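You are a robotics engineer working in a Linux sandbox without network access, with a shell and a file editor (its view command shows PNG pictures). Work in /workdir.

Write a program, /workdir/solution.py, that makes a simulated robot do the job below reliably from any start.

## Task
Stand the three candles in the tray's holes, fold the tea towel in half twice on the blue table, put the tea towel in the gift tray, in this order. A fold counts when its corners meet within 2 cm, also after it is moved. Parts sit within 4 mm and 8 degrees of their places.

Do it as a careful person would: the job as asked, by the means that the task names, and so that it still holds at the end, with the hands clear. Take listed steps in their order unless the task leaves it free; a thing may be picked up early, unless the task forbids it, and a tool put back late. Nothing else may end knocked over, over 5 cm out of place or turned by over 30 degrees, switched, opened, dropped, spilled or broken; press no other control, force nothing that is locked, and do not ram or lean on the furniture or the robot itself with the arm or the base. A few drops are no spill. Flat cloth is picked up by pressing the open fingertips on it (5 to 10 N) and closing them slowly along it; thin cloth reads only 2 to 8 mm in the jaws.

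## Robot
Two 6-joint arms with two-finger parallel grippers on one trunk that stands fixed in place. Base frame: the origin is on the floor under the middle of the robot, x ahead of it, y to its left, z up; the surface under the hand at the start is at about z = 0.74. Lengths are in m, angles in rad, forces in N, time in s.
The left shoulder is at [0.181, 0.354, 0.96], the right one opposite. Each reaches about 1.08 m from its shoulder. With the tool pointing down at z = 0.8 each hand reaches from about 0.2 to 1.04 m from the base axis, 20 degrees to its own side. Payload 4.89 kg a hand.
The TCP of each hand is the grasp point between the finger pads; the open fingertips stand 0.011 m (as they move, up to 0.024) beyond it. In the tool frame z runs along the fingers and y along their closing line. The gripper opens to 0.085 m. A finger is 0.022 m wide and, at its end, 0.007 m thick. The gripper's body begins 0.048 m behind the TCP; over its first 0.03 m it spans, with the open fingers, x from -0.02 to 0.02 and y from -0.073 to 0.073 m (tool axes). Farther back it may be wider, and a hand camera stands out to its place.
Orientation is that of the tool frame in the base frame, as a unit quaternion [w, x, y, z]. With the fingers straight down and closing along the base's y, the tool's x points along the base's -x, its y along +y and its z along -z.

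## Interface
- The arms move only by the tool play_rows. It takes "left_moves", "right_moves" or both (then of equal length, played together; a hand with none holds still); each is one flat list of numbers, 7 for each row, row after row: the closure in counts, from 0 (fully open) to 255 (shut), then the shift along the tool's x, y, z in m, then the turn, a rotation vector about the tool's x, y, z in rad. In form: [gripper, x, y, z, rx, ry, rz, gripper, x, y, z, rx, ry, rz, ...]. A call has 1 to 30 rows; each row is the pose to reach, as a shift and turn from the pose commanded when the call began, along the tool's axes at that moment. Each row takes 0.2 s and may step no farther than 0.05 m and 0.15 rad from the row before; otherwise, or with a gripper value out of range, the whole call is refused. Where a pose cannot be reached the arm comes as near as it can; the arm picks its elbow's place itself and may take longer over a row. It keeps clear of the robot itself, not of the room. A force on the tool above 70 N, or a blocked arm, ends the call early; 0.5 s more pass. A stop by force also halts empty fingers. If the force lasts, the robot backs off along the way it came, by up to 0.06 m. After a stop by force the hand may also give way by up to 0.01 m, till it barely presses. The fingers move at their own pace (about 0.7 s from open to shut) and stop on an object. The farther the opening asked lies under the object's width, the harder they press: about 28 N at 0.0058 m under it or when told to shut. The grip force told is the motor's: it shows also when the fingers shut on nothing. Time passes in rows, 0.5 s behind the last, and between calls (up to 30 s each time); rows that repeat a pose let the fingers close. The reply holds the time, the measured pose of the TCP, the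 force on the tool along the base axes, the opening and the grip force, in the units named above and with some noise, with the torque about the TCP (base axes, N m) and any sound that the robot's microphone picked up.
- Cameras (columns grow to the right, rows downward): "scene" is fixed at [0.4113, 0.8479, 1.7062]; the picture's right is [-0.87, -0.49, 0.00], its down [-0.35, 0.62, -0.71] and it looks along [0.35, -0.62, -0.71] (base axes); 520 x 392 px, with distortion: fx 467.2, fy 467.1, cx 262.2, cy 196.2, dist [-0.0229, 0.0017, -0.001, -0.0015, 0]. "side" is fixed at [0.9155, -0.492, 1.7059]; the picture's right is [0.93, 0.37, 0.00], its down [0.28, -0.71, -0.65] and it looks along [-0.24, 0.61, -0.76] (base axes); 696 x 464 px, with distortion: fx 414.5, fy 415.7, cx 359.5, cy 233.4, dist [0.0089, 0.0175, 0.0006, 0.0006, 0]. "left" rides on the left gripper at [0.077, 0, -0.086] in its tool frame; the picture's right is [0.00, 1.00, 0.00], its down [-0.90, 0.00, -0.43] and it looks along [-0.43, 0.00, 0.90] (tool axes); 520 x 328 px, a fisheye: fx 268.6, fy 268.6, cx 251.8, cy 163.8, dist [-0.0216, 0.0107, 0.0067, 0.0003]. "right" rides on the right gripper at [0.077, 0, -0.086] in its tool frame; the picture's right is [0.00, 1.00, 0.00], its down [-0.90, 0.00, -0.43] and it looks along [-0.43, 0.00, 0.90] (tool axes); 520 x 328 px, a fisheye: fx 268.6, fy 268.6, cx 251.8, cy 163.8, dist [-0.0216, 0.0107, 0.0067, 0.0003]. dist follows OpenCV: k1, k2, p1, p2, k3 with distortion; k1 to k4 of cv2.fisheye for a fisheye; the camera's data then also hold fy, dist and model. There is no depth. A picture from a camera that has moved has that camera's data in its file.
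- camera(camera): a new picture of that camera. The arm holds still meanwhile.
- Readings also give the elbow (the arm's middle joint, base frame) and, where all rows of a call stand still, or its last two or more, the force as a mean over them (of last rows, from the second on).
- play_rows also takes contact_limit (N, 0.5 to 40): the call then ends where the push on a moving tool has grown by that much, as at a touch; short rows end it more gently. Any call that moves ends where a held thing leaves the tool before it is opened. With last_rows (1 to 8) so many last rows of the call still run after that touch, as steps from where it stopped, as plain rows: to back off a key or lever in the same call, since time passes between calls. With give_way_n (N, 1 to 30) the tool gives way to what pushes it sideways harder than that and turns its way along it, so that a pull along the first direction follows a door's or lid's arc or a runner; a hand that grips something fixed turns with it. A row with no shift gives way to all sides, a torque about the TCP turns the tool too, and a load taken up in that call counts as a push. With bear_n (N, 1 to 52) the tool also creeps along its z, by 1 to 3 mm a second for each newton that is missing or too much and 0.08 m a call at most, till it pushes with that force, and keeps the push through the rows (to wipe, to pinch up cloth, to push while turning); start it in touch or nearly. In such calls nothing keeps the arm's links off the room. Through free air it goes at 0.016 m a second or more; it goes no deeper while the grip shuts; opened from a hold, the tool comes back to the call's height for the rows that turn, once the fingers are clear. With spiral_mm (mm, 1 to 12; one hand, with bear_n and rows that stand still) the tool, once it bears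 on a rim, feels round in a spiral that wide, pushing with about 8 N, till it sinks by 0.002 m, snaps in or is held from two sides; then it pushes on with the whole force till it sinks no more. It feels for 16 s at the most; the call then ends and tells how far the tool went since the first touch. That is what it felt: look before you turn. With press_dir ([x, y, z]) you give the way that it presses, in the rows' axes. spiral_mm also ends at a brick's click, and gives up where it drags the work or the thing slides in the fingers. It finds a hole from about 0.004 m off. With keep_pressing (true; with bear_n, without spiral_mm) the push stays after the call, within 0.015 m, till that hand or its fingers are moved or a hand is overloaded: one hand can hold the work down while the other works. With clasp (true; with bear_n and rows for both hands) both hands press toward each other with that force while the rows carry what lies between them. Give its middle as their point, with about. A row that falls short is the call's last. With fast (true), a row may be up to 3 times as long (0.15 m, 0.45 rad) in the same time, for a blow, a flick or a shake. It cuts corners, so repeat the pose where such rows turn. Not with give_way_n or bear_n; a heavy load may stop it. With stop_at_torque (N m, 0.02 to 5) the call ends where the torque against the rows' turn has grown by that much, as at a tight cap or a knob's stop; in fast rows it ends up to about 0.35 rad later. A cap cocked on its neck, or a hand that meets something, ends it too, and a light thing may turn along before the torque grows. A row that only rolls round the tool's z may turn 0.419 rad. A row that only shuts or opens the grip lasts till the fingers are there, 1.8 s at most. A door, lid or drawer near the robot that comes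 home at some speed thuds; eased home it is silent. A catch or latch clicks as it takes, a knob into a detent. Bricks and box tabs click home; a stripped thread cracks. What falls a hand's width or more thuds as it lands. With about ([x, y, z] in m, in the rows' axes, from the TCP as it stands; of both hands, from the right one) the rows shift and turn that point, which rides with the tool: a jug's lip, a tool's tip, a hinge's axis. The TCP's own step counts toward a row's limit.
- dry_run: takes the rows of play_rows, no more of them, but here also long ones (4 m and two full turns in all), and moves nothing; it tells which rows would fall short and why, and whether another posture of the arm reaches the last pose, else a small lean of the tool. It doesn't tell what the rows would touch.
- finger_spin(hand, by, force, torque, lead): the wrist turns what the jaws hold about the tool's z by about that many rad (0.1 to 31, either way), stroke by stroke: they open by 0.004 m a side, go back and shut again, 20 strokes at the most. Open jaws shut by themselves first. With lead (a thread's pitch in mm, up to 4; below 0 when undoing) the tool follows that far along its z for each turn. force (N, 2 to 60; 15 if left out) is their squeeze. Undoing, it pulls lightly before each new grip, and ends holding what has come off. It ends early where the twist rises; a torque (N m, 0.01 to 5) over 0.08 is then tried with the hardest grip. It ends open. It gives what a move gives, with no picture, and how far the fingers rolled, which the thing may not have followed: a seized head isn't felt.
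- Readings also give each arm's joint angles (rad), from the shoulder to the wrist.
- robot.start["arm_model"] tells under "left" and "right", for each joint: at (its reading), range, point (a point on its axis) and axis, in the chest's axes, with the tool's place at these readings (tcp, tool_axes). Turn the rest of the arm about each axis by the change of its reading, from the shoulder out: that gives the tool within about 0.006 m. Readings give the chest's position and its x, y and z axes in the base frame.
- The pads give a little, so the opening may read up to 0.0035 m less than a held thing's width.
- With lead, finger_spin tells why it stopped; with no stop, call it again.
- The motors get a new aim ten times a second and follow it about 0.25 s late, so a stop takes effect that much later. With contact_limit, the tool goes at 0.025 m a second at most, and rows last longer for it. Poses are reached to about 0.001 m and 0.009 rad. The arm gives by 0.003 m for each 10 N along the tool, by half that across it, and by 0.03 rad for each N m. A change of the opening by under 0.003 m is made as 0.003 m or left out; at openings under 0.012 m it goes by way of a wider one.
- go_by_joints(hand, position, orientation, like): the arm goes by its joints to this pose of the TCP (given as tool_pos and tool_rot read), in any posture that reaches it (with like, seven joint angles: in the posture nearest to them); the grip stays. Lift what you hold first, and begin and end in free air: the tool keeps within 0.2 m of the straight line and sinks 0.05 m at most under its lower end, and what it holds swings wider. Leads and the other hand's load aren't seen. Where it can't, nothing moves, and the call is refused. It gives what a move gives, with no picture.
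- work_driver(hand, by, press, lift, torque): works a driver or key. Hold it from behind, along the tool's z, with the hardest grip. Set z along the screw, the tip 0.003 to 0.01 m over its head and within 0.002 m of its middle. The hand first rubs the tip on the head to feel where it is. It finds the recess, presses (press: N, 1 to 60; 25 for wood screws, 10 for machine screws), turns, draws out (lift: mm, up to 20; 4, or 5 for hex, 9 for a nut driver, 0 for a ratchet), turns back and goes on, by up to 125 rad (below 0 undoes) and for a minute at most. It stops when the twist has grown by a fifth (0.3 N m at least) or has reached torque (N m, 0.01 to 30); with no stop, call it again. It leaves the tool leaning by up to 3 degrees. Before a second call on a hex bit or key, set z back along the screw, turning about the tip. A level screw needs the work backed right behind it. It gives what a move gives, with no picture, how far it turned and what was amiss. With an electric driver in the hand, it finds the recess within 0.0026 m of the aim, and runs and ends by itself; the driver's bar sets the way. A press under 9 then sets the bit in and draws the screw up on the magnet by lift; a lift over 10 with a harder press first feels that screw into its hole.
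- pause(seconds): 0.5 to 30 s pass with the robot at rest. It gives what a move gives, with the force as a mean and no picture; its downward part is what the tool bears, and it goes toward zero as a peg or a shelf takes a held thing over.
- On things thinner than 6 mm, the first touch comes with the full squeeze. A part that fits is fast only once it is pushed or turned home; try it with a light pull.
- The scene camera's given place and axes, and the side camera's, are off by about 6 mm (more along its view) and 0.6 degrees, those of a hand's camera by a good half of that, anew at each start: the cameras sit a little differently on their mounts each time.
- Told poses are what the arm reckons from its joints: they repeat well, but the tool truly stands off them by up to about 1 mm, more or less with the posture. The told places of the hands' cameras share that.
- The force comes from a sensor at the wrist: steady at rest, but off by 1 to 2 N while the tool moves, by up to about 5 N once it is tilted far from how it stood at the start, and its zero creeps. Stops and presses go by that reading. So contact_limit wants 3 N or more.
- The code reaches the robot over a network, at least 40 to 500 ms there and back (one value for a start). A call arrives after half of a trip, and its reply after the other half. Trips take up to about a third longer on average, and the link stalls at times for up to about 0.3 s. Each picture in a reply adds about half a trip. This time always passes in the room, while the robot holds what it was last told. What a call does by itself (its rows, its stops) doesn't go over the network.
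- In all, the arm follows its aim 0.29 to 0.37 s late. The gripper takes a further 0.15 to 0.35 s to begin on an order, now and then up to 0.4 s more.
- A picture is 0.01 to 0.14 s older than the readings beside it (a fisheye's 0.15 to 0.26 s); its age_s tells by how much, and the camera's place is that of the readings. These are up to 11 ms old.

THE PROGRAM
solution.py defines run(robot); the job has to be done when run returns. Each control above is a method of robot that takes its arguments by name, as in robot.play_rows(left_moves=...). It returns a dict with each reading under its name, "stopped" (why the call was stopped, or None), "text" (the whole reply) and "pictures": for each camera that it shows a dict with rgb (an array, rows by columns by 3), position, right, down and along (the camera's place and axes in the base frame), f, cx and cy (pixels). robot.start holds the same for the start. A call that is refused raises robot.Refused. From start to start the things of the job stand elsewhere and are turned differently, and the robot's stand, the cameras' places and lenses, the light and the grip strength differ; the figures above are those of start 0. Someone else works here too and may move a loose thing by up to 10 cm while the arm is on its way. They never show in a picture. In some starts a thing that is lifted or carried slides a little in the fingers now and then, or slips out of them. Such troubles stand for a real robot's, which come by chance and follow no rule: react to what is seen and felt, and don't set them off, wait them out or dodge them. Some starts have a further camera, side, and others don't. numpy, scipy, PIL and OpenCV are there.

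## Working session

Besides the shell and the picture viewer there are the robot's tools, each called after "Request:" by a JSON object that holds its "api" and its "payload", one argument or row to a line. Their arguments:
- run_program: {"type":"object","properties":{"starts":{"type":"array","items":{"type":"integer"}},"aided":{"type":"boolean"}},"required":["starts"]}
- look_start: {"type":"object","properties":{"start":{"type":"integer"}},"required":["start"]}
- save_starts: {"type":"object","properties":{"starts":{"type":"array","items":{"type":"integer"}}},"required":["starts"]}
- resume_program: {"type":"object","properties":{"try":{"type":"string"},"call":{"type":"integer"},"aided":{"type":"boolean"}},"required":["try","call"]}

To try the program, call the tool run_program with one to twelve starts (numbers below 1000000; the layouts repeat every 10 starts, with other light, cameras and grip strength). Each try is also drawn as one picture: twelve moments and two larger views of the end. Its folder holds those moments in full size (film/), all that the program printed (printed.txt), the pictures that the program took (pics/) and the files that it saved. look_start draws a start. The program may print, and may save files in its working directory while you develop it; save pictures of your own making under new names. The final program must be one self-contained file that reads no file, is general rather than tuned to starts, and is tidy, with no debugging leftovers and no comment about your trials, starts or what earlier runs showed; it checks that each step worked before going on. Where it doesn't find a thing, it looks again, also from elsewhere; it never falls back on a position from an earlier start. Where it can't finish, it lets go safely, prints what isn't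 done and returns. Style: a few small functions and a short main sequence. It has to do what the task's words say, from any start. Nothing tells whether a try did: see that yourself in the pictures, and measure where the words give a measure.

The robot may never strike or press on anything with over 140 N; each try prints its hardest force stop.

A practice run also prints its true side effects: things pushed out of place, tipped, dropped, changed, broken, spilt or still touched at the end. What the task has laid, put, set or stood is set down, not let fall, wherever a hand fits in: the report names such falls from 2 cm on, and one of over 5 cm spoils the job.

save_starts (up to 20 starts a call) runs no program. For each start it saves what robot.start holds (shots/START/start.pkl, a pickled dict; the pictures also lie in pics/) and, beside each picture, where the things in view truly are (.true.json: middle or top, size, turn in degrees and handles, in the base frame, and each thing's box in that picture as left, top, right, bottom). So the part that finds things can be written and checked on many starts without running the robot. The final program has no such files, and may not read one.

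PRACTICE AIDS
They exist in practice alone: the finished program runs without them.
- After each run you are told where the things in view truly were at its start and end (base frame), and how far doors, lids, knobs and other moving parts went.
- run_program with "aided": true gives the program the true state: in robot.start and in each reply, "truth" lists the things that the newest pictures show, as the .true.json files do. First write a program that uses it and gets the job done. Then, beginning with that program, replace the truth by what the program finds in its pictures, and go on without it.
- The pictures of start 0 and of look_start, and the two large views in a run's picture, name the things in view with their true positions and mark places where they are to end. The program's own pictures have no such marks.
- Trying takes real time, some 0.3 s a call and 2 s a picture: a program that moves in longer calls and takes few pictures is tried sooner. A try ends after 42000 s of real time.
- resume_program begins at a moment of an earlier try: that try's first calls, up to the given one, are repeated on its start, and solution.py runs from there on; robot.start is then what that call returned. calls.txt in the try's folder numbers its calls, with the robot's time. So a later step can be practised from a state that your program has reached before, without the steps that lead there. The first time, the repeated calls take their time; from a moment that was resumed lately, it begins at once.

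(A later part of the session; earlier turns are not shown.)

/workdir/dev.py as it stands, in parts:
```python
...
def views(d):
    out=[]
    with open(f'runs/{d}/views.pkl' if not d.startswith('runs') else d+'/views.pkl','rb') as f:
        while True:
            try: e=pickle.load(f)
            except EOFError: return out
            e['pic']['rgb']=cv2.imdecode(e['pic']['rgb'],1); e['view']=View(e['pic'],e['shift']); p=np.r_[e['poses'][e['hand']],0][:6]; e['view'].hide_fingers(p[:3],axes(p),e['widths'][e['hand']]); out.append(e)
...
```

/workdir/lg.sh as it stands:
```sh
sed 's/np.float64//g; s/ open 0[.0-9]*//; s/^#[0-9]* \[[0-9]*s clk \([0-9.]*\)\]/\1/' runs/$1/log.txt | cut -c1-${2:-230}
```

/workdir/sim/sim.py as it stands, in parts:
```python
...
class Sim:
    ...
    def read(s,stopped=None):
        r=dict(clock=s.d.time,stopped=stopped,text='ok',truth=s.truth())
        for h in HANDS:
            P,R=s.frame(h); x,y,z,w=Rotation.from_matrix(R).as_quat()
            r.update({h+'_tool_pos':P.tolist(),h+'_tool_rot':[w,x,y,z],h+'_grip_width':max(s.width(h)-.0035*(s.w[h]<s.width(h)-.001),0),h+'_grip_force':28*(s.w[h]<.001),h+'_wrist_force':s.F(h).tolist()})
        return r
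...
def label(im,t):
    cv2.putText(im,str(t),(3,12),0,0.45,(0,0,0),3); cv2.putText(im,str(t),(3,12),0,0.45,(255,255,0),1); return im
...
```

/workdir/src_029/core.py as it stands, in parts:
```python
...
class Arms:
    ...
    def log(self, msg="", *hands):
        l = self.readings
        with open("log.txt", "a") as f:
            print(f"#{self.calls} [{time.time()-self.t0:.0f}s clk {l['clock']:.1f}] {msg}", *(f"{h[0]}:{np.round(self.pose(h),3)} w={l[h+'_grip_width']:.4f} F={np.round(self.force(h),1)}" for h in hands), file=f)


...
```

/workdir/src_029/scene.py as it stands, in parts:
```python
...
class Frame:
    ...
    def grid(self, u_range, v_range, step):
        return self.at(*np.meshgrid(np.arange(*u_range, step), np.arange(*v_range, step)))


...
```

Request:
{"api": "run_program", "payload": {
  "starts": [120,121,122,123,124,125,126,127,128,129,130,131],
  "aided": true
}}

```text
start 120: the program ran to its end; ended at 751 s after 297 calls; force stops 0; side effects: none; picture: runs/030_start120/film.png
truly, at the start (base frame, m): amber candle middle [0.885, 0.536, 0.775], turned 33.0 degrees; amber candle middle [0.749, 0.362, 0.775], turned -16.0 degrees; amber candle middle [0.906, 0.397, 0.775], turned 48.0 degrees; tea towel middle [0.901, 0.202, 0.765], its own corners [[1.019, 0.278, 0.741], [0.942, 0.158, 0.741], [0.789, 0.153, 0.741], [0.863, 0.262, 0.792]], 23% lying open; blue table top [0.98, 0.12, 0.74], turned -90.0 degrees; gift tray top [0.825, -0.215, 0.745], turned -90.0 degrees
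truly, at the end (base frame, m): amber candle middle [1.01, -0.142, 0.78], turned -24.0 degrees; amber candle middle [1.01, -0.289, 0.78], turned -65.0 degrees; amber candle middle [1.01, -0.214, 0.78], turned 4.0 degrees; tea towel middle [0.804, 0.05, 0.745], its own corners [[0.693, 0.143, 0.747], [0.689, 0.099, 0.743], [0.689, 0.11, 0.741], [0.676, 0.129, 0.741]], 24% lying open; blue table top [0.98, 0.12, 0.74], turned -90.0 degrees; gift tray top [0.825, -0.215, 0.745], turned -90.0 degrees; gift tray middle [0.865, -0.215, 0.76], turned -90.0 degrees

start 121: the program ran to its end; ended at 663 s after 248 calls; force stops 0; side effects: none; picture: runs/030_start121/film.png
truly, at the start (base frame, m): amber candle middle [0.776, -0.135, 0.775], turned -27.0 degrees; amber candle middle [0.883, -0.255, 0.775], turned -168.0 degrees; amber candle middle [0.828, -0.33, 0.775], turned 164.0 degrees; tea towel middle [0.634, -0.41, 0.765], its own corners [[0.774, -0.461, 0.741], [0.638, -0.466, 0.741], [0.543, -0.347, 0.746], [0.672, -0.269, 0.741]], 25% lying open; blue table top [0.707, -0.608, 0.74], turned -135.0 degrees; gift tray top [0.361, -0.735, 0.745], turned -135.0 degrees; gift tray middle [0.389, -0.764, 0.76], turned -135.0 degrees
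truly, at the end (base frame, m): amber candle middle [0.438, -0.919, 0.78], turned -101.0 degrees; amber candle middle [0.545, -0.813, 0.78], turned 150.0 degrees; amber candle middle [0.491, -0.866, 0.78], turned 112.0 degrees; tea towel middle [0.924, -0.442, 0.747], its own corners [[0.864, -0.177, 0.756], [0.875, -0.556, 0.744], [1.084, -0.667, 0.741], [0.804, -0.403, 0.741]], 50% lying open; blue table top [0.707, -0.608, 0.74], turned -135.0 degrees; gift tray top [0.361, -0.735, 0.745], turned -135.0 degrees

start 122: the program ran to its end; ended at 683 s after 281 calls; force stops 0; side effects: none; picture: runs/030_start122/film.png
truly, at the start (base frame, m): amber candle middle [0.776, 0.403, 0.775], turned -129.0 degrees; amber candle middle [0.91, 0.201, 0.775], turned -69.0 degrees; amber candle middle [0.666, 0.258, 0.775], turned 165.0 degrees; tea towel middle [0.846, 0.015, 0.764], its own corners [[0.977, 0.08, 0.741], [0.869, -0.035, 0.741], [0.717, -0.025, 0.741], [0.857, 0.107, 0.764]], 23% lying open; blue table top [0.93, -0.03, 0.74], turned -90.0 degrees; gift tray top [0.775, -0.365, 0.745], turned -90.0 degrees; gift tray middle [0.815, -0.365, 0.76], turned -90.0 degrees
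truly, at the end (base frame, m): amber candle middle [0.96, -0.291, 0.78], turned 178.0 degrees; amber candle middle [0.957, -0.366, 0.78], turned -112.0 degrees; amber candle middle [0.957, -0.44, 0.78], turned 115.0 degrees; tea towel middle [0.866, 0.116, 0.747], its own corners [[0.697, -0.112, 0.741], [0.75, 0.25, 0.741], [0.943, 0.284, 0.741], [0.911, -0.117, 0.746]], 62% lying open; blue table top [0.93, -0.03, 0.74], turned -90.0 degrees; gift tray top [0.774, -0.365, 0.745], turned -90.0 degrees

start 123: the program ran to its end; ended at 680 s after 255 calls; force stops 0; side effects: none; picture: runs/030_start123/film.png
truly, at the start (base frame, m): amber candle middle [0.85, 0.51, 0.775], turned -94.0 degrees; amber candle middle [0.977, 0.351, 0.775], turned 175.0 degrees; amber candle middle [0.702, 0.506, 0.775], turned 164.0 degrees; tea towel middle [0.73, 0.155, 0.764], its own corners [[0.851, 0.257, 0.741], [0.782, 0.121, 0.741], [0.623, 0.076, 0.741], [0.681, 0.262, 0.751]], 27% lying open; blue table top [0.93, 0.07, 0.74], turned -90.0 degrees; gift tray top [0.775, -0.265, 0.745], turned -90.0 degrees
truly, at the end (base frame, m): amber candle middle [0.959, -0.192, 0.78], turned -142.0 degrees; amber candle middle [0.959, -0.265, 0.78], turned 133.0 degrees; amber candle middle [0.958, -0.339, 0.78], turned 105.0 degrees; tea towel middle [0.698, 0.326, 0.753], its own corners [[0.711, 0.56, 0.741], [0.795, 0.143, 0.741], [0.585, 0.097, 0.752], [0.656, 0.377, 0.741]], 40% lying open; blue table top [0.93, 0.07, 0.74], turned -90.0 degrees; gift tray top [0.775, -0.265, 0.745], turned -90.0 degrees

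start 124: the program ran to its end; ended at 668 s after 275 calls; force stops 0; side effects: none; picture: runs/030_start124/film.png
truly, at the start (base frame, m): amber candle middle [0.827, 0.371, 0.775], turned -161.0 degrees; amber candle middle [0.921, 0.363, 0.775], turned -11.0 degrees; amber candle middle [0.768, 0.184, 0.775], turned -103.0 degrees; tea towel middle [0.946, 0.028, 0.765], its own corners [[1.045, 0.14, 0.741], [0.991, 0.003, 0.741], [0.846, -0.046, 0.741], [0.916, 0.082, 0.798]], 22% lying open; blue table top [1.03, -0.03, 0.74], turned -90.0 degrees; gift tray top [0.875, -0.365, 0.745], turned -90.0 degrees
truly, at the end (base frame, m): amber candle middle [1.06, -0.367, 0.78], turned 144.0 degrees; amber candle middle [1.059, -0.293, 0.78], turned -61.0 degrees; amber candle middle [1.06, -0.441, 0.78], turned -145.0 degrees; tea towel middle [0.943, 0.051, 0.745], its own corners [[0.747, 0.261, 0.741], [0.855, -0.141, 0.743], [1.073, -0.14, 0.749], [1.003, 0.302, 0.743]], 70% lying open; blue table top [1.03, -0.03, 0.74], turned -90.0 degrees; gift tray top [0.875, -0.365, 0.745], turned -90.0 degrees

start 125: the program ran to its end; ended at 675 s after 238 calls; force stops 0; side effects: none; picture: runs/030_start125/film.png
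truly, at the start (base frame, m): amber candle middle [0.794, 0.244, 0.775], turned 112.0 degrees; amber candle middle [0.681, 0.401, 0.775], turned 148.0 degrees; amber candle middle [0.9, 0.286, 0.775], turned -167.0 degrees; tea towel middle [0.816, 0.042, 0.763], its own corners [[0.943, 0.12, 0.741], [0.861, -0.001, 0.741], [0.704, -0.03, 0.741], [0.783, 0.123, 0.758]], 23% lying open; blue table top [0.93, -0.03, 0.74], turned -90.0 degrees; gift tray top [0.775, -0.365, 0.745], turned -90.0 degrees; gift tray middle [0.815, -0.365, 0.76], turned -90.0 degrees
truly, at the end (base frame, m): amber candle middle [0.96, -0.439, 0.78], turned 68.0 degrees; amber candle middle [0.959, -0.365, 0.78], turned 99.0 degrees; amber candle middle [0.959, -0.292, 0.78], turned 149.0 degrees; tea towel middle [0.873, 0.073, 0.747], its own corners [[0.95, 0.35, 0.741], [0.667, 0.008, 0.751], [0.934, -0.172, 0.741], [0.803, 0.109, 0.741]], 43% lying open; blue table top [0.93, -0.03, 0.74], turned -90.0 degrees; gift tray top [0.775, -0.365, 0.745], turned -90.0 degrees

start 126: the program ran to its end; ended at 728 s after 283 calls; force stops 0; side effects: none; picture: runs/030_start126/film.png
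truly, at the start (base frame, m): amber candle middle [0.86, 0.249, 0.775], turned -47.0 degrees; amber candle middle [0.982, 0.297, 0.775], turned 72.0 degrees; amber candle middle [0.778, 0.225, 0.775], turned -70.0 degrees; tea towel middle [0.774, -0.097, 0.763], its own corners [[0.892, -0.006, 0.741], [0.829, -0.136, 0.741], [0.655, -0.16, 0.741], [0.755, -0.02, 0.774]], 24% lying open; blue table top [0.93, -0.13, 0.74], turned -90.0 degrees; gift tray top [0.775, -0.465, 0.745], turned -90.0 degrees; gift tray middle [0.815, -0.465, 0.76], turned -90.0 degrees
truly, at the end (base frame, m): amber candle middle [0.96, -0.464, 0.78], turned -98.0 degrees; amber candle middle [0.961, -0.391, 0.78], turned 21.0 degrees; amber candle middle [0.961, -0.539, 0.78], turned -130.0 degrees; tea towel middle [0.73, -0.015, 0.742], its own corners [[0.647, 0.236, 0.743], [0.65, -0.253, 0.753], [0.67, -0.268, 0.741], [0.646, 0.222, 0.741]], 51% lying open; blue table top [0.93, -0.13, 0.74], turned -90.0 degrees; gift tray top [0.775, -0.465, 0.745], turned -90.0 degrees; gift tray middle [0.815, -0.465, 0.76], turned -90.0 degrees

start 127: the program ran to its end; ended at 681 s after 289 calls; force stops 0; side effects: none; picture: runs/030_start127/film.png
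truly, at the start (base frame, m): amber candle middle [0.839, 0.218, 0.775], turned 136.0 degrees; amber candle middle [0.713, 0.262, 0.775], turned 138.0 degrees; amber candle middle [0.827, 0.316, 0.775], turned -84.0 degrees; tea towel middle [0.836, 0.011, 0.764], its own corners [[0.957, 0.085, 0.741], [0.861, -0.041, 0.741], [0.731, -0.012, 0.741], [0.823, 0.062, 0.79]], 23% lying open; blue table top [0.98, -0.08, 0.74], turned -90.0 degrees; gift tray top [0.825, -0.415, 0.745], turned -90.0 degrees; gift tray middle [0.865, -0.415, 0.76], turned -90.0 degrees
truly, at the end (base frame, m): amber candle middle [1.012, -0.414, 0.78], turned 98.0 degrees; amber candle middle [1.011, -0.488, 0.78], turned 92.0 degrees; amber candle middle [1.01, -0.341, 0.78], turned -137.0 degrees; tea towel middle [0.772, 0.019, 0.744], its own corners [[0.65, -0.238, 0.75], [0.701, 0.244, 0.741], [0.786, 0.275, 0.741], [0.787, -0.213, 0.743]], 65% lying open; blue table top [0.98, -0.08, 0.74], turned -90.0 degrees; gift tray top [0.826, -0.414, 0.745], turned -90.0 degrees

start 128: the program ran to its end; ended at 673 s after 260 calls; force stops 0; side effects: none; picture: runs/030_start128/film.png
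truly, at the start (base frame, m): amber candle middle [0.829, 0.578, 0.775], turned 94.0 degrees; amber candle middle [0.913, 0.55, 0.775], turned 41.0 degrees; amber candle middle [0.778, 0.49, 0.775], turned 105.0 degrees; tea towel middle [0.855, 0.067, 0.762], its own corners [[0.979, 0.164, 0.741], [0.894, 0.039, 0.741], [0.728, 0.017, 0.741], [0.807, 0.142, 0.768]], 23% lying open; blue table top [0.98, 0.07, 0.74], turned -90.0 degrees; gift tray top [0.825, -0.265, 0.745], turned -90.0 degrees; gift tray middle [0.865, -0.265, 0.76], turned -90.0 degrees
truly, at the end (base frame, m): amber candle middle [1.01, -0.265, 0.78], turned 29.0 degrees; amber candle middle [1.01, -0.19, 0.78], turned -16.0 degrees; amber candle middle [1.01, -0.337, 0.78], turned 42.0 degrees; tea towel middle [0.792, 0.374, 0.751], its own corners [[0.75, 0.594, 0.741], [0.848, 0.292, 0.742], [0.821, 0.226, 0.741], [0.788, 0.587, 0.755]], 31% lying open; blue table top [0.98, 0.07, 0.74], turned -90.0 degrees; gift tray top [0.825, -0.265, 0.745], turned -90.0 degrees

start 129: the program ran to its end; ended at 671 s after 272 calls; force stops 0; side effects: none; picture: runs/030_start129/film.png
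truly, at the start (base frame, m): amber candle middle [0.64, 0.277, 0.775], turned 176.0 degrees; amber candle middle [1.047, 0.446, 0.775], turned -91.0 degrees; amber candle middle [0.898, 0.38, 0.775], turned 147.0 degrees; tea towel middle [0.75, 0.089, 0.763], its own corners [[0.891, 0.159, 0.741], [0.775, 0.043, 0.741], [0.642, 0.102, 0.741], [0.65, 0.223, 0.741]], 27% lying open; blue table top [0.93, 0.07, 0.74], turned -90.0 degrees; gift tray top [0.775, -0.265, 0.745], turned -90.0 degrees; gift tray middle [0.815, -0.265, 0.76], turned -90.0 degrees
truly, at the end (base frame, m): amber candle middle [0.961, -0.339, 0.78], turned 137.0 degrees; amber candle middle [0.961, -0.192, 0.78], turned -141.0 degrees; amber candle middle [0.961, -0.265, 0.78], turned 96.0 degrees; tea towel middle [0.838, 0.156, 0.744], its own corners [[0.905, 0.393, 0.748], [0.942, -0.065, 0.741], [0.787, -0.052, 0.741], [0.658, 0.386, 0.741]], 74% lying open; blue table top [0.93, 0.07, 0.74], turned -90.0 degrees; gift tray top [0.776, -0.265, 0.745], turned -90.0 degrees

start 130: the program ran to its end; ended at 679 s after 261 calls; force stops 0; side effects: none; picture: runs/030_start130/film.png
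truly, at the start (base frame, m): amber candle middle [0.885, 0.536, 0.775], turned 33.0 degrees; amber candle middle [0.749, 0.362, 0.775], turned -16.0 degrees; amber candle middle [0.906, 0.397, 0.775], turned 48.0 degrees; tea towel middle [0.9, 0.203, 0.765], its own corners [[1.019, 0.279, 0.741], [0.942, 0.158, 0.741], [0.789, 0.154, 0.741], [0.863, 0.263, 0.792]], 23% lying open; blue table top [0.98, 0.12, 0.74], turned -90.0 degrees; gift tray top [0.825, -0.215, 0.745], turned -90.0 degrees; gift tray middle [0.865, -0.215, 0.76], turned -90.0 degrees
truly, at the end (base frame, m): amber candle middle [1.009, -0.141, 0.78], turned -23.0 degrees; amber candle middle [1.008, -0.289, 0.78], turned -71.0 degrees; amber candle middle [1.008, -0.216, 0.78], turned 0.0 degrees; tea towel middle [0.799, 0.433, 0.75], its own corners [[0.724, 0.298, 0.741], [0.76, 0.662, 0.741], [0.777, 0.679, 0.744], [0.801, 0.279, 0.745]], 39% lying open; blue table top [0.98, 0.12, 0.74], turned -90.0 degrees; gift tray top [0.825, -0.215, 0.745], turned -90.0 degrees

start 131: the program ran to its end; ended at 698 s after 259 calls; force stops 0; side effects: none; picture: runs/030_start131/film.png
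truly, at the start (base frame, m): amber candle middle [0.776, -0.135, 0.775], turned -27.0 degrees; amber candle middle [0.883, -0.255, 0.775], turned -168.0 degrees; amber candle middle [0.828, -0.33, 0.775], turned 164.0 degrees; tea towel middle [0.634, -0.41, 0.765], its own corners [[0.774, -0.461, 0.741], [0.638, -0.466, 0.741], [0.543, -0.347, 0.746], [0.672, -0.269, 0.741]], 25% lying open; blue table top [0.707, -0.608, 0.74], turned -135.0 degrees; gift tray top [0.361, -0.735, 0.745], turned -135.0 degrees; gift tray middle [0.389, -0.764, 0.76], turned -135.0 degrees
truly, at the end (base frame, m): amber candle middle [0.488, -0.861, 0.78], turned -92.0 degrees; amber candle middle [0.538, -0.809, 0.78], turned 147.0 degrees; amber candle middle [0.436, -0.916, 0.78], turned 105.0 degrees; tea towel middle [0.933, -0.381, 0.746], its own corners [[0.995, -0.574, 0.741], [0.704, -0.227, 0.741], [0.847, -0.161, 0.743], [1.095, -0.557, 0.741]], 59% lying open; blue table top [0.707, -0.608, 0.74], turned -135.0 degrees; gift tray top [0.356, -0.733, 0.745], turned -135.0 degrees
```

```bash
cd /workdir; cat > t43.py <<'E'
import sys,re
for d in sys.argv[1:]:
    out=[]
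    for l in open(f'runs/{d}/log.txt'):
        clk=float(re.search(r'clk ([\d.]+)',l)[1]); m=l.split('] ',1)[1]
        pairs=re.search(r'pairs \[(.*)\]',m); pairs=pairs and list(map(int,pairs[1].split(',')))
        if m.startswith('CANDLES'): out.append(f'C@{clk:.0f}')
        elif m.startswith('share'): out.append(m.split()[1][1:])
        elif m.startswith('chosen'): out[-1]+=''.join(re.findall(r'E|[lrLR](?=\d)',m[6:]))
        elif m.startswith('FLAT'): out.append('F')
        elif m.startswith('== strip'): out.append(f'S{pairs[1]}')
        elif m.startswith('== packet'): out.append(f'P{pairs[-1]}@{clk:.0f}')
        elif m.startswith('TAKEN'): out.append('t'+m.split()[1]+'/'+re.search(r'w=0.00(\d+)',m)[1])
        elif m.startswith('== tray'): out.append(f'**T{pairs[-1]}@{clk:.0f}**')
        elif m.startswith(('STUCK','SHORT')): out.append(m[:5])
    print(d[9:],' '.join(out))
E
python3 t43.py $(cd runs; ls -d 030_*)
```

```text
120 C@144 .24l .44lr .49ELr .83ELR .85 F S105 .58ELR .80ELR .84 F S12 P15@499 t0.016/64 **T16@546** .25l .25l .43lr .86 F S9 P44@748
121 C@106 .25l .49lr .57ElR .86ELR .75ElR .71ELr .64l .42lr .61ELr .60l SHORT .62lr .56ElR .77ELr .63l .35lr .45
122 C@106 .24l .34lr .49ElR .72ELR .79ELR .44l .47lr .56ELr .83 F S23 .50ELR .86 F S18 P182@571 .22l .37lr .51ElR .62
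123 C@139 .25l .34lr .59ElR .47l .38lr .53ELr .66ELr .64l .36lr .54ElR .76ELR .85 F S19 P65@638 .26l .39
124 C@114 .23l .37lr .59ELR .58ELr .85 F S8 P41@336 .27l .33lr .52ELr .85 F S21 P44@521 .25l .31lr .48ELr .53ELr .72
125 C@132 .22l .33lr .54ElR .70ELr .68ElR .67l .45ELR .57ELr .42l .44lr .26l .35lr .61l .30lr .43
126 C@141 .25l .34lr .51ELR .43l .32lr .64ELR .84 F S31 .51ELr .34l .29lr .37l .44lr .35l .36lr .56ELr .93 F S28
127 C@97 .23l .37lr .82 F S12 P37@237 .26l .24l .26l .35lr .66ELr .68ELR .86 F S109 .64ELR .71ELR .85 F S105 .64ELR .78 F S139 .66
128 C@132 .24l .36lr .53ELr .76ELR .90 F S7 P38@355 .25l .24l .24l .23l .22l .22l .18l .32lr .45l .31
129 C@147 .26l .51lr .61ElR .72ElR .78ELR .34l SHORT .35lr .63ELR .72ELR .74ELR .70ELR .77l .35lr .53ElR .75ELr .76
130 C@150 .23l .36lr .57ELr .83ELr .76ELR .79ELR .85 F S16 P59@459 .25l .22l .23l .24l .25l .26l .37
131 C@94 .25l .38lr .55ElR .82 F S59 .54ELR SHORT .86ELR .43l .42lr SHORT SHORT .30r .35lr .55l .55lr .72ELr .82ELr .66ELr .59ELr .60
```

```bash
cd /workdir; for r in 120 122 123 124 127 128 130; do echo $r; sh lg.sh 030_start$r 200 | grep -E -A7 "== strip" | awk '/== strip/{buf=$0; next} /STRIP/{s=$0;next} /clasped/{print buf; print s} /clasped|== clasp|== packet/{print}' | cut -c1-140; done; python3 t41.py $(cd runs; ls -d 030_*)
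```

```text
120
461.1 == strip: [[250, 4, 1], [-242, 1, 10], [-248, 7, 1], [247, 6, 0]] top 0.755 pairs [4, 12, 489, 492, 495, 498]
461.1 STRIP depths [182, 180, 177, 171, 174, 180] length 0.498 corners [1.0, 0.99, 0.98, 0.79]
481.6 clasped 0.04 r:[ 0.759  0.204  0.774  0.002  0.152 -0.   ] w=0.0052 F=[-0.4 -1.   3.5]
481.6 == clasp: [[234, 22, 2], [-226, 29, 10], [-233, 34, 1], [232, 24, 0]] top 0.776 pairs [3, 12, 458, 460, 465, 467]
498.8 == packet: [[68, 43, 0], [65, 47, 14], [62, 39, 3], [70, 42, 2]] top 0.765 pairs [3, 8, 9, 14, 14, 15]
706.0 == strip: [[-246, 4, 9], [244, 2, 1], [250, 4, 0], [-247, 6, 0]] top 0.755 pairs [6, 9, 490, 491, 496, 497]
706.0 STRIP depths [180, 177, 173, 171, 174, 178] length 0.496 corners [1.0, 1.0, 0.98]
730.7 clasped 0.04 r:[0.757 0.205 0.774 0.014 0.152 0.001] w=0.0040 F=[-0.3 -0.4  2.4]
730.7 == clasp: [[-224, 26, 10], [231, 37, 1], [237, 39, 0], [-236, 33, 0]] top 0.771 pairs [6, 17, 455, 461, 467, 473]
747.5 == packet: [[95, 48, 6], [51, 44, 2], [62, 44, 0], [81, 31, 0]] top 0.775 pairs [11, 23, 23, 33, 34, 44]
122
421.2 == strip: [[244, 9, 0], [-246, 25, 2], [-245, 2, 5], [242, 4, 0]] top 0.757 pairs [5, 23, 487, 489, 489, 490]
421.2 STRIP depths [180, 177, 175, 173, 175, 178] length 0.496 corners [1.0, 0.97, 0.95, 0.92]
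446.2 clasped 0.04 r:[0.734 0.078 0.771 0.006 0.002 0.002] w=0.0000 F=[-0.9  0.1 -0.2]
446.2 == clasp: [[240, 21, 0], [-247, 25, 2], [-246, 2, 4], [237, 19, 1]] top 0.757 pairs [4, 23, 483, 484, 486, 487]
523.0 == strip: [[253, 5, 1], [-240, 1, 0], [-252, 15, 1], [243, 8, 0]] top 0.758 pairs [10, 18, 483, 493, 495, 505]
523.0 STRIP depths [175, 170, 172, 171, 175, 180] length 0.504 corners [1.0, 0.99, 0.77]
553.5 clasped 0.04 r:[ 0.735  0.078  0.771  0.018 -0.002  0.002] w=0.0024 F=[-0.5  0.2  0.2]
553.5 == clasp: [[238, 48, 1], [-235, 18, 0], [-247, 34, 1], [235, 48, 0]] top 0.772 pairs [3, 20, 470, 473, 482, 485]
570.8 == packet: [[92, 35, 0], [74, 32, 4], [-55, -42, -47], [-71, -35, -42]] top 0.774 pairs [18, 19, 157, 166, 172, 182]
123
601.0 == strip: [[-245, 2, 0], [244, 4, 4], [246, 10, 0], [-245, 21, 0]] top 0.758 pairs [7, 19, 489, 490, 491, 492]
601.0 STRIP depths [180, 178, 178, 176, 177, 180] length 0.494 corners [1.0, 0.94, 0.86, 0.73]
620.9 clasped 0.04 r:[ 0.731  0.16   0.772  0.032  0.002 -0.002] w=0.0085 F=[-0.2  1.2  1.2]
620.9 == clasp: [[-221, 23, 0], [228, 25, 4], [229, 30, 0], [-230, 47, 2]] top 0.774 pairs [7, 26, 448, 450, 458, 460]
638.0 == packet: [[111, 67, 0], [59, 30, 0], [83, 32, 4], [60, 28, 7]] top 0.772 pairs [7, 24, 24, 45, 64, 65]
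124
294.2 == strip: [[249, 10, 0], [-244, 6, 0], [-247, 2, 1], [250, 2, 2]] top 0.753 pairs [4, 8, 493, 493, 496, 496]
294.2 STRIP depths [180, 176, 173, 171, 174, 182] length 0.498 corners [1.0, 1.0, 0.98, 0.97]
318.2 clasped 0.04 r:[0.821 0.074 0.772 0.016 0.004 0.004] w=0.0120 F=[-0.2  0.   2.2]
318.2 == clasp: [[233, 31, 1], [-218, 33, 0], [-219, 30, 1], [233, 25, 3]] top 0.781 pairs [3, 6, 451, 451, 452, 452]
336.0 == packet: [[68, 26, 1], [79, 62, 1], [55, 63, 12], [58, 36, 0]] top 0.764 pairs [14, 26, 30, 33, 37, 41]
483.6 == strip: [[-245, 6, 1], [246, 8, 0], [250, 3, 3], [-234, 3, 18]] top 0.759 pairs [7, 21, 480, 483, 491, 494]
483.6 STRIP depths [178, 174, 171, 175, 178, 182] length 0.500 corners [1.0, 1.0, 0.95, 0.73]
502.7 clasped 0.04 r:[ 0.825  0.072  0.771  0.006  0.004 -0.006] w=0.0137 F=[-0.5 -0.3 -0.3]
502.7 == clasp: [[-223, 32, 1], [235, 27, 0], [236, 26, 3], [-211, 27, 18]] top 0.776 pairs [3, 21, 446, 447, 458, 459]
520.6 == packet: [[49, 49, 6], [46, 39, 3], [55, 41, 0], [72, 71, 19]] top 0.786 pairs [10, 11, 12, 34, 39, 44]
127
202.3 == strip: [[249, 7, 0], [-242, 10, 0], [-250, 2, 4], [242, 3, 4]] top 0.756 pairs [9, 12, 484, 491, 492, 499]
202.3 STRIP depths [182, 180, 176, 174, 174, 180] length 0.498 corners [1.0, 0.99, 0.97, 0.79]
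219.8 clasped 0.04 r:[ 0.782  0.028  0.771 -0.008  0.    -0.002] w=0.0039 F=[ 0.3  0.2 -0.6]
219.8 == clasp: [[235, 27, 0], [-234, 29, 0], [-242, 22, 3], [228, 23, 4]] top 0.775 pairs [9, 11, 462, 469, 470, 477]
236.8 == packet: [[79, 27, 2], [77, 30, 3], [84, 31, 5], [47, 34, 0]] top 0.763 pairs [4, 7, 7, 30, 33, 37]
128
319.5 == strip: [[248, 7, 0], [-246, 8, 0], [-246, 4, 6], [245, 1, 2]] top 0.754 pairs [7, 7, 491, 491, 494, 494]
319.5 STRIP depths [181, 179, 178, 178, 178, 180] length 0.498 corners [1.0, 0.99, 0.97, 0.89]
338.2 clasped 0.04 r:[0.777 0.165 0.773 0.004 0.102 0.002] w=0.0035 F=[0.5 0.2 0.9]
338.2 == clasp: [[236, 46, 0], [-234, 34, 0], [-233, 31, 6], [232, 41, 2]] top 0.773 pairs [7, 7, 465, 466, 469, 470]
355.0 == packet: [[52, 36, 0], [67, 26, 2], [75, 34, 6], [37, 35, 0]] top 0.763 pairs [12, 15, 18, 24, 31, 38]
130
414.1 == strip: [[246, 7, 0], [-249, 20, 3], [-248, 4, 4], [246, 3, 6]] top 0.759 pairs [7, 16, 493, 493, 495, 495]
414.1 STRIP depths [172, 169, 170, 174, 177, 180] length 0.492 corners [1.0, 1.0, 0.99, 0.88]
442.0 clasped 0.04 r:[0.776 0.209 0.774 0.042 0.255 0.001] w=0.0033 F=[ 0.7 -0.7  1. ]
442.0 == clasp: [[232, 38, 0], [-237, 35, 2], [-236, 19, 3], [233, 35, 5]] top 0.769 pairs [6, 16, 469, 469, 469, 469]
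458.6 == packet: [[57, 37, 1], [70, 31, 3], [106, 44, 3], [47, 39, 0]] top 0.772 pairs [10, 14, 25, 38, 49, 59]
```

View /workdir/pics/m.png

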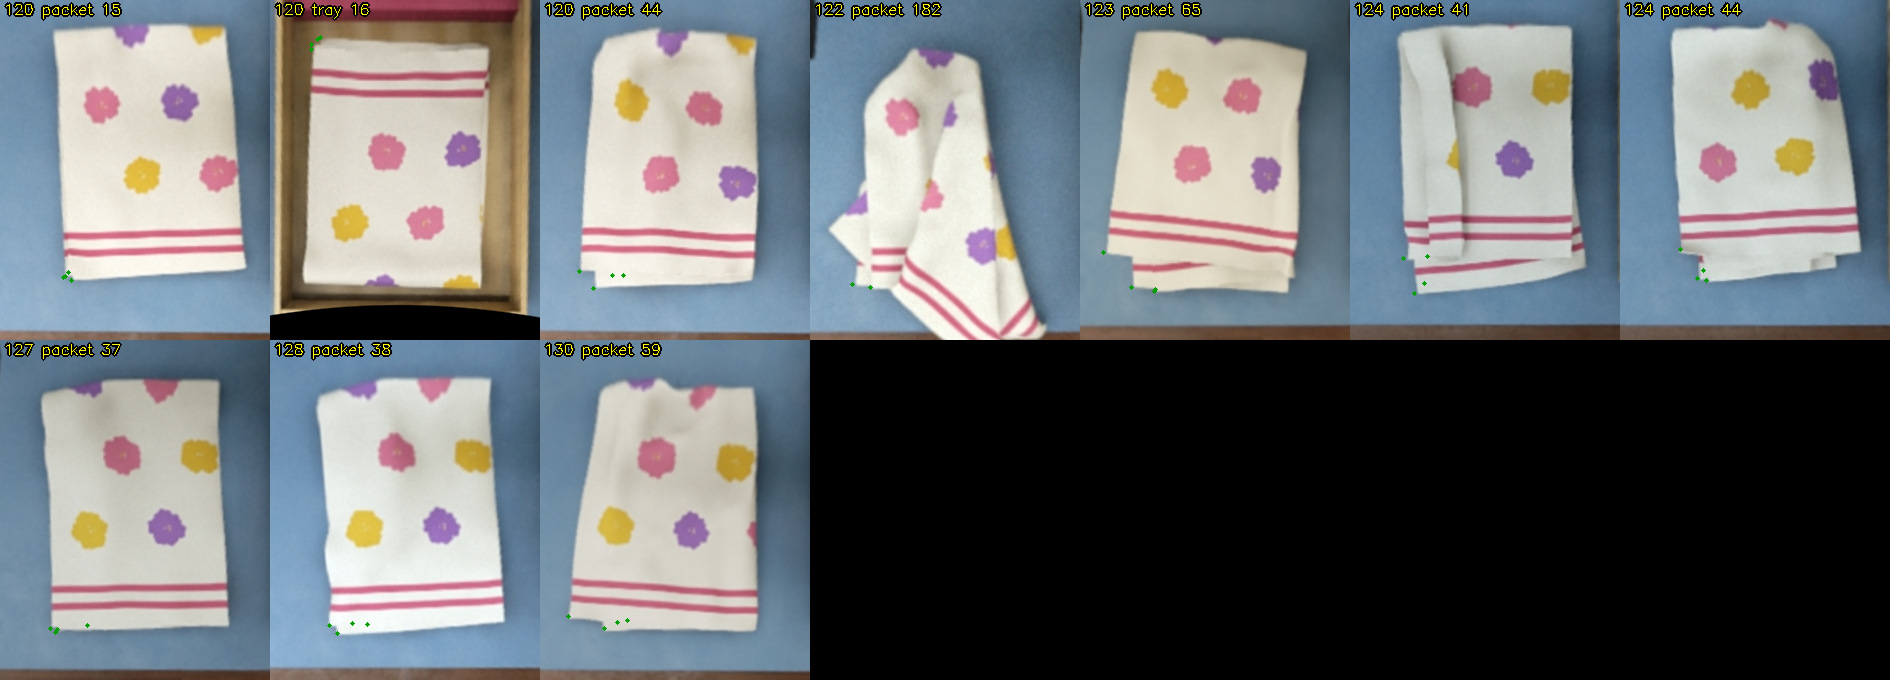

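```bash
cd /workdir; cat > t44.py <<'E'
exec(open('dev2.py').read())
ims=[]
for d in sys.argv[1:]:
  for e in views(d):
    t=e['tag']; r=e['view'].rgb
    if t=='clasp': ims.append(label(cv2.resize(r[90:328,100:405],None,fx=1.1,fy=1.1,interpolation=cv2.INTER_CUBIC),f"{d[9:]} {1000*e['widths']['right']:.1f}"))
grid(ims,5)
E
python3 t44.py $(cd runs; ls -d 030_*)
```

```text
(no output)
```

View /workdir/pics/m.png

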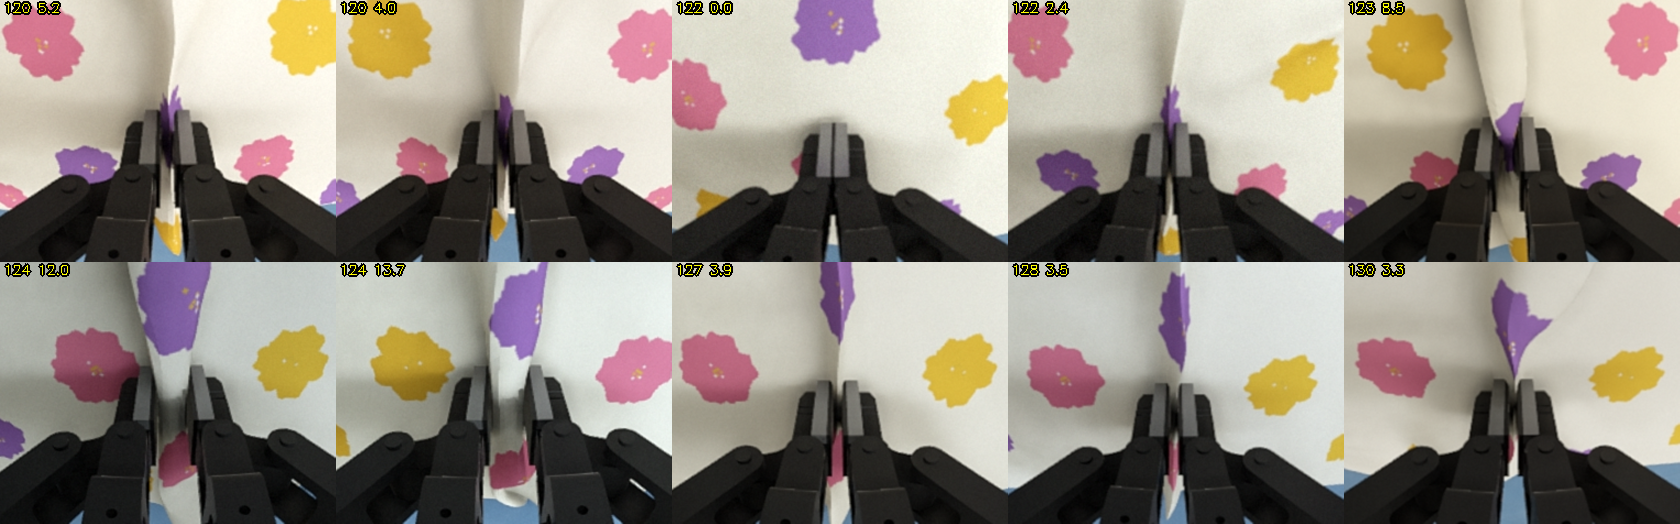

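```bash
cd /workdir; cat t10.py; python3 t10.py 's[0-9]+$' 9 030_start125 030_start126 030_start127
```

```text
exec(open('dev2.py').read())
# usage: tagregex cols starts...
ims=[]; cols=int(sys.argv[2])
for d in sys.argv[3:]:
    row=[]
    for t,c,tc,sc in maps(d,sys.argv[1])[:cols]:
        im=np.ascontiguousarray(np.clip(c.rgb,0,255).astype(np.uint8))
        if tc is not None:
            for k,p in enumerate(tc):
                q=np.unravel_index(np.linalg.norm(c.grid-p[:2],axis=-1).argmin(),c.mask.shape); cv2.circle(im,(int(q[1]),int(q[0])),5,[(255,0,0),(0,160,0),(0,0,255),(0,0,0)][k],2)
        r,q=np.argwhere(c.mask).mean(axis=0).astype(int); im=np.pad(im,((200,200),(200,200),(0,0)))
        im=cv2.resize(im[r+200-115:r+200+105,q+200-165:q+200+165][::-1,::-1],None,fx=0.72,fy=0.72,interpolation=cv2.INTER_AREA)
        row.append(label(im,f"{d[9:]} {t} {c.share:.2f}"))
    ims+=row+[row[0]*0]*(cols-len(row))
grid(ims,cols)
```

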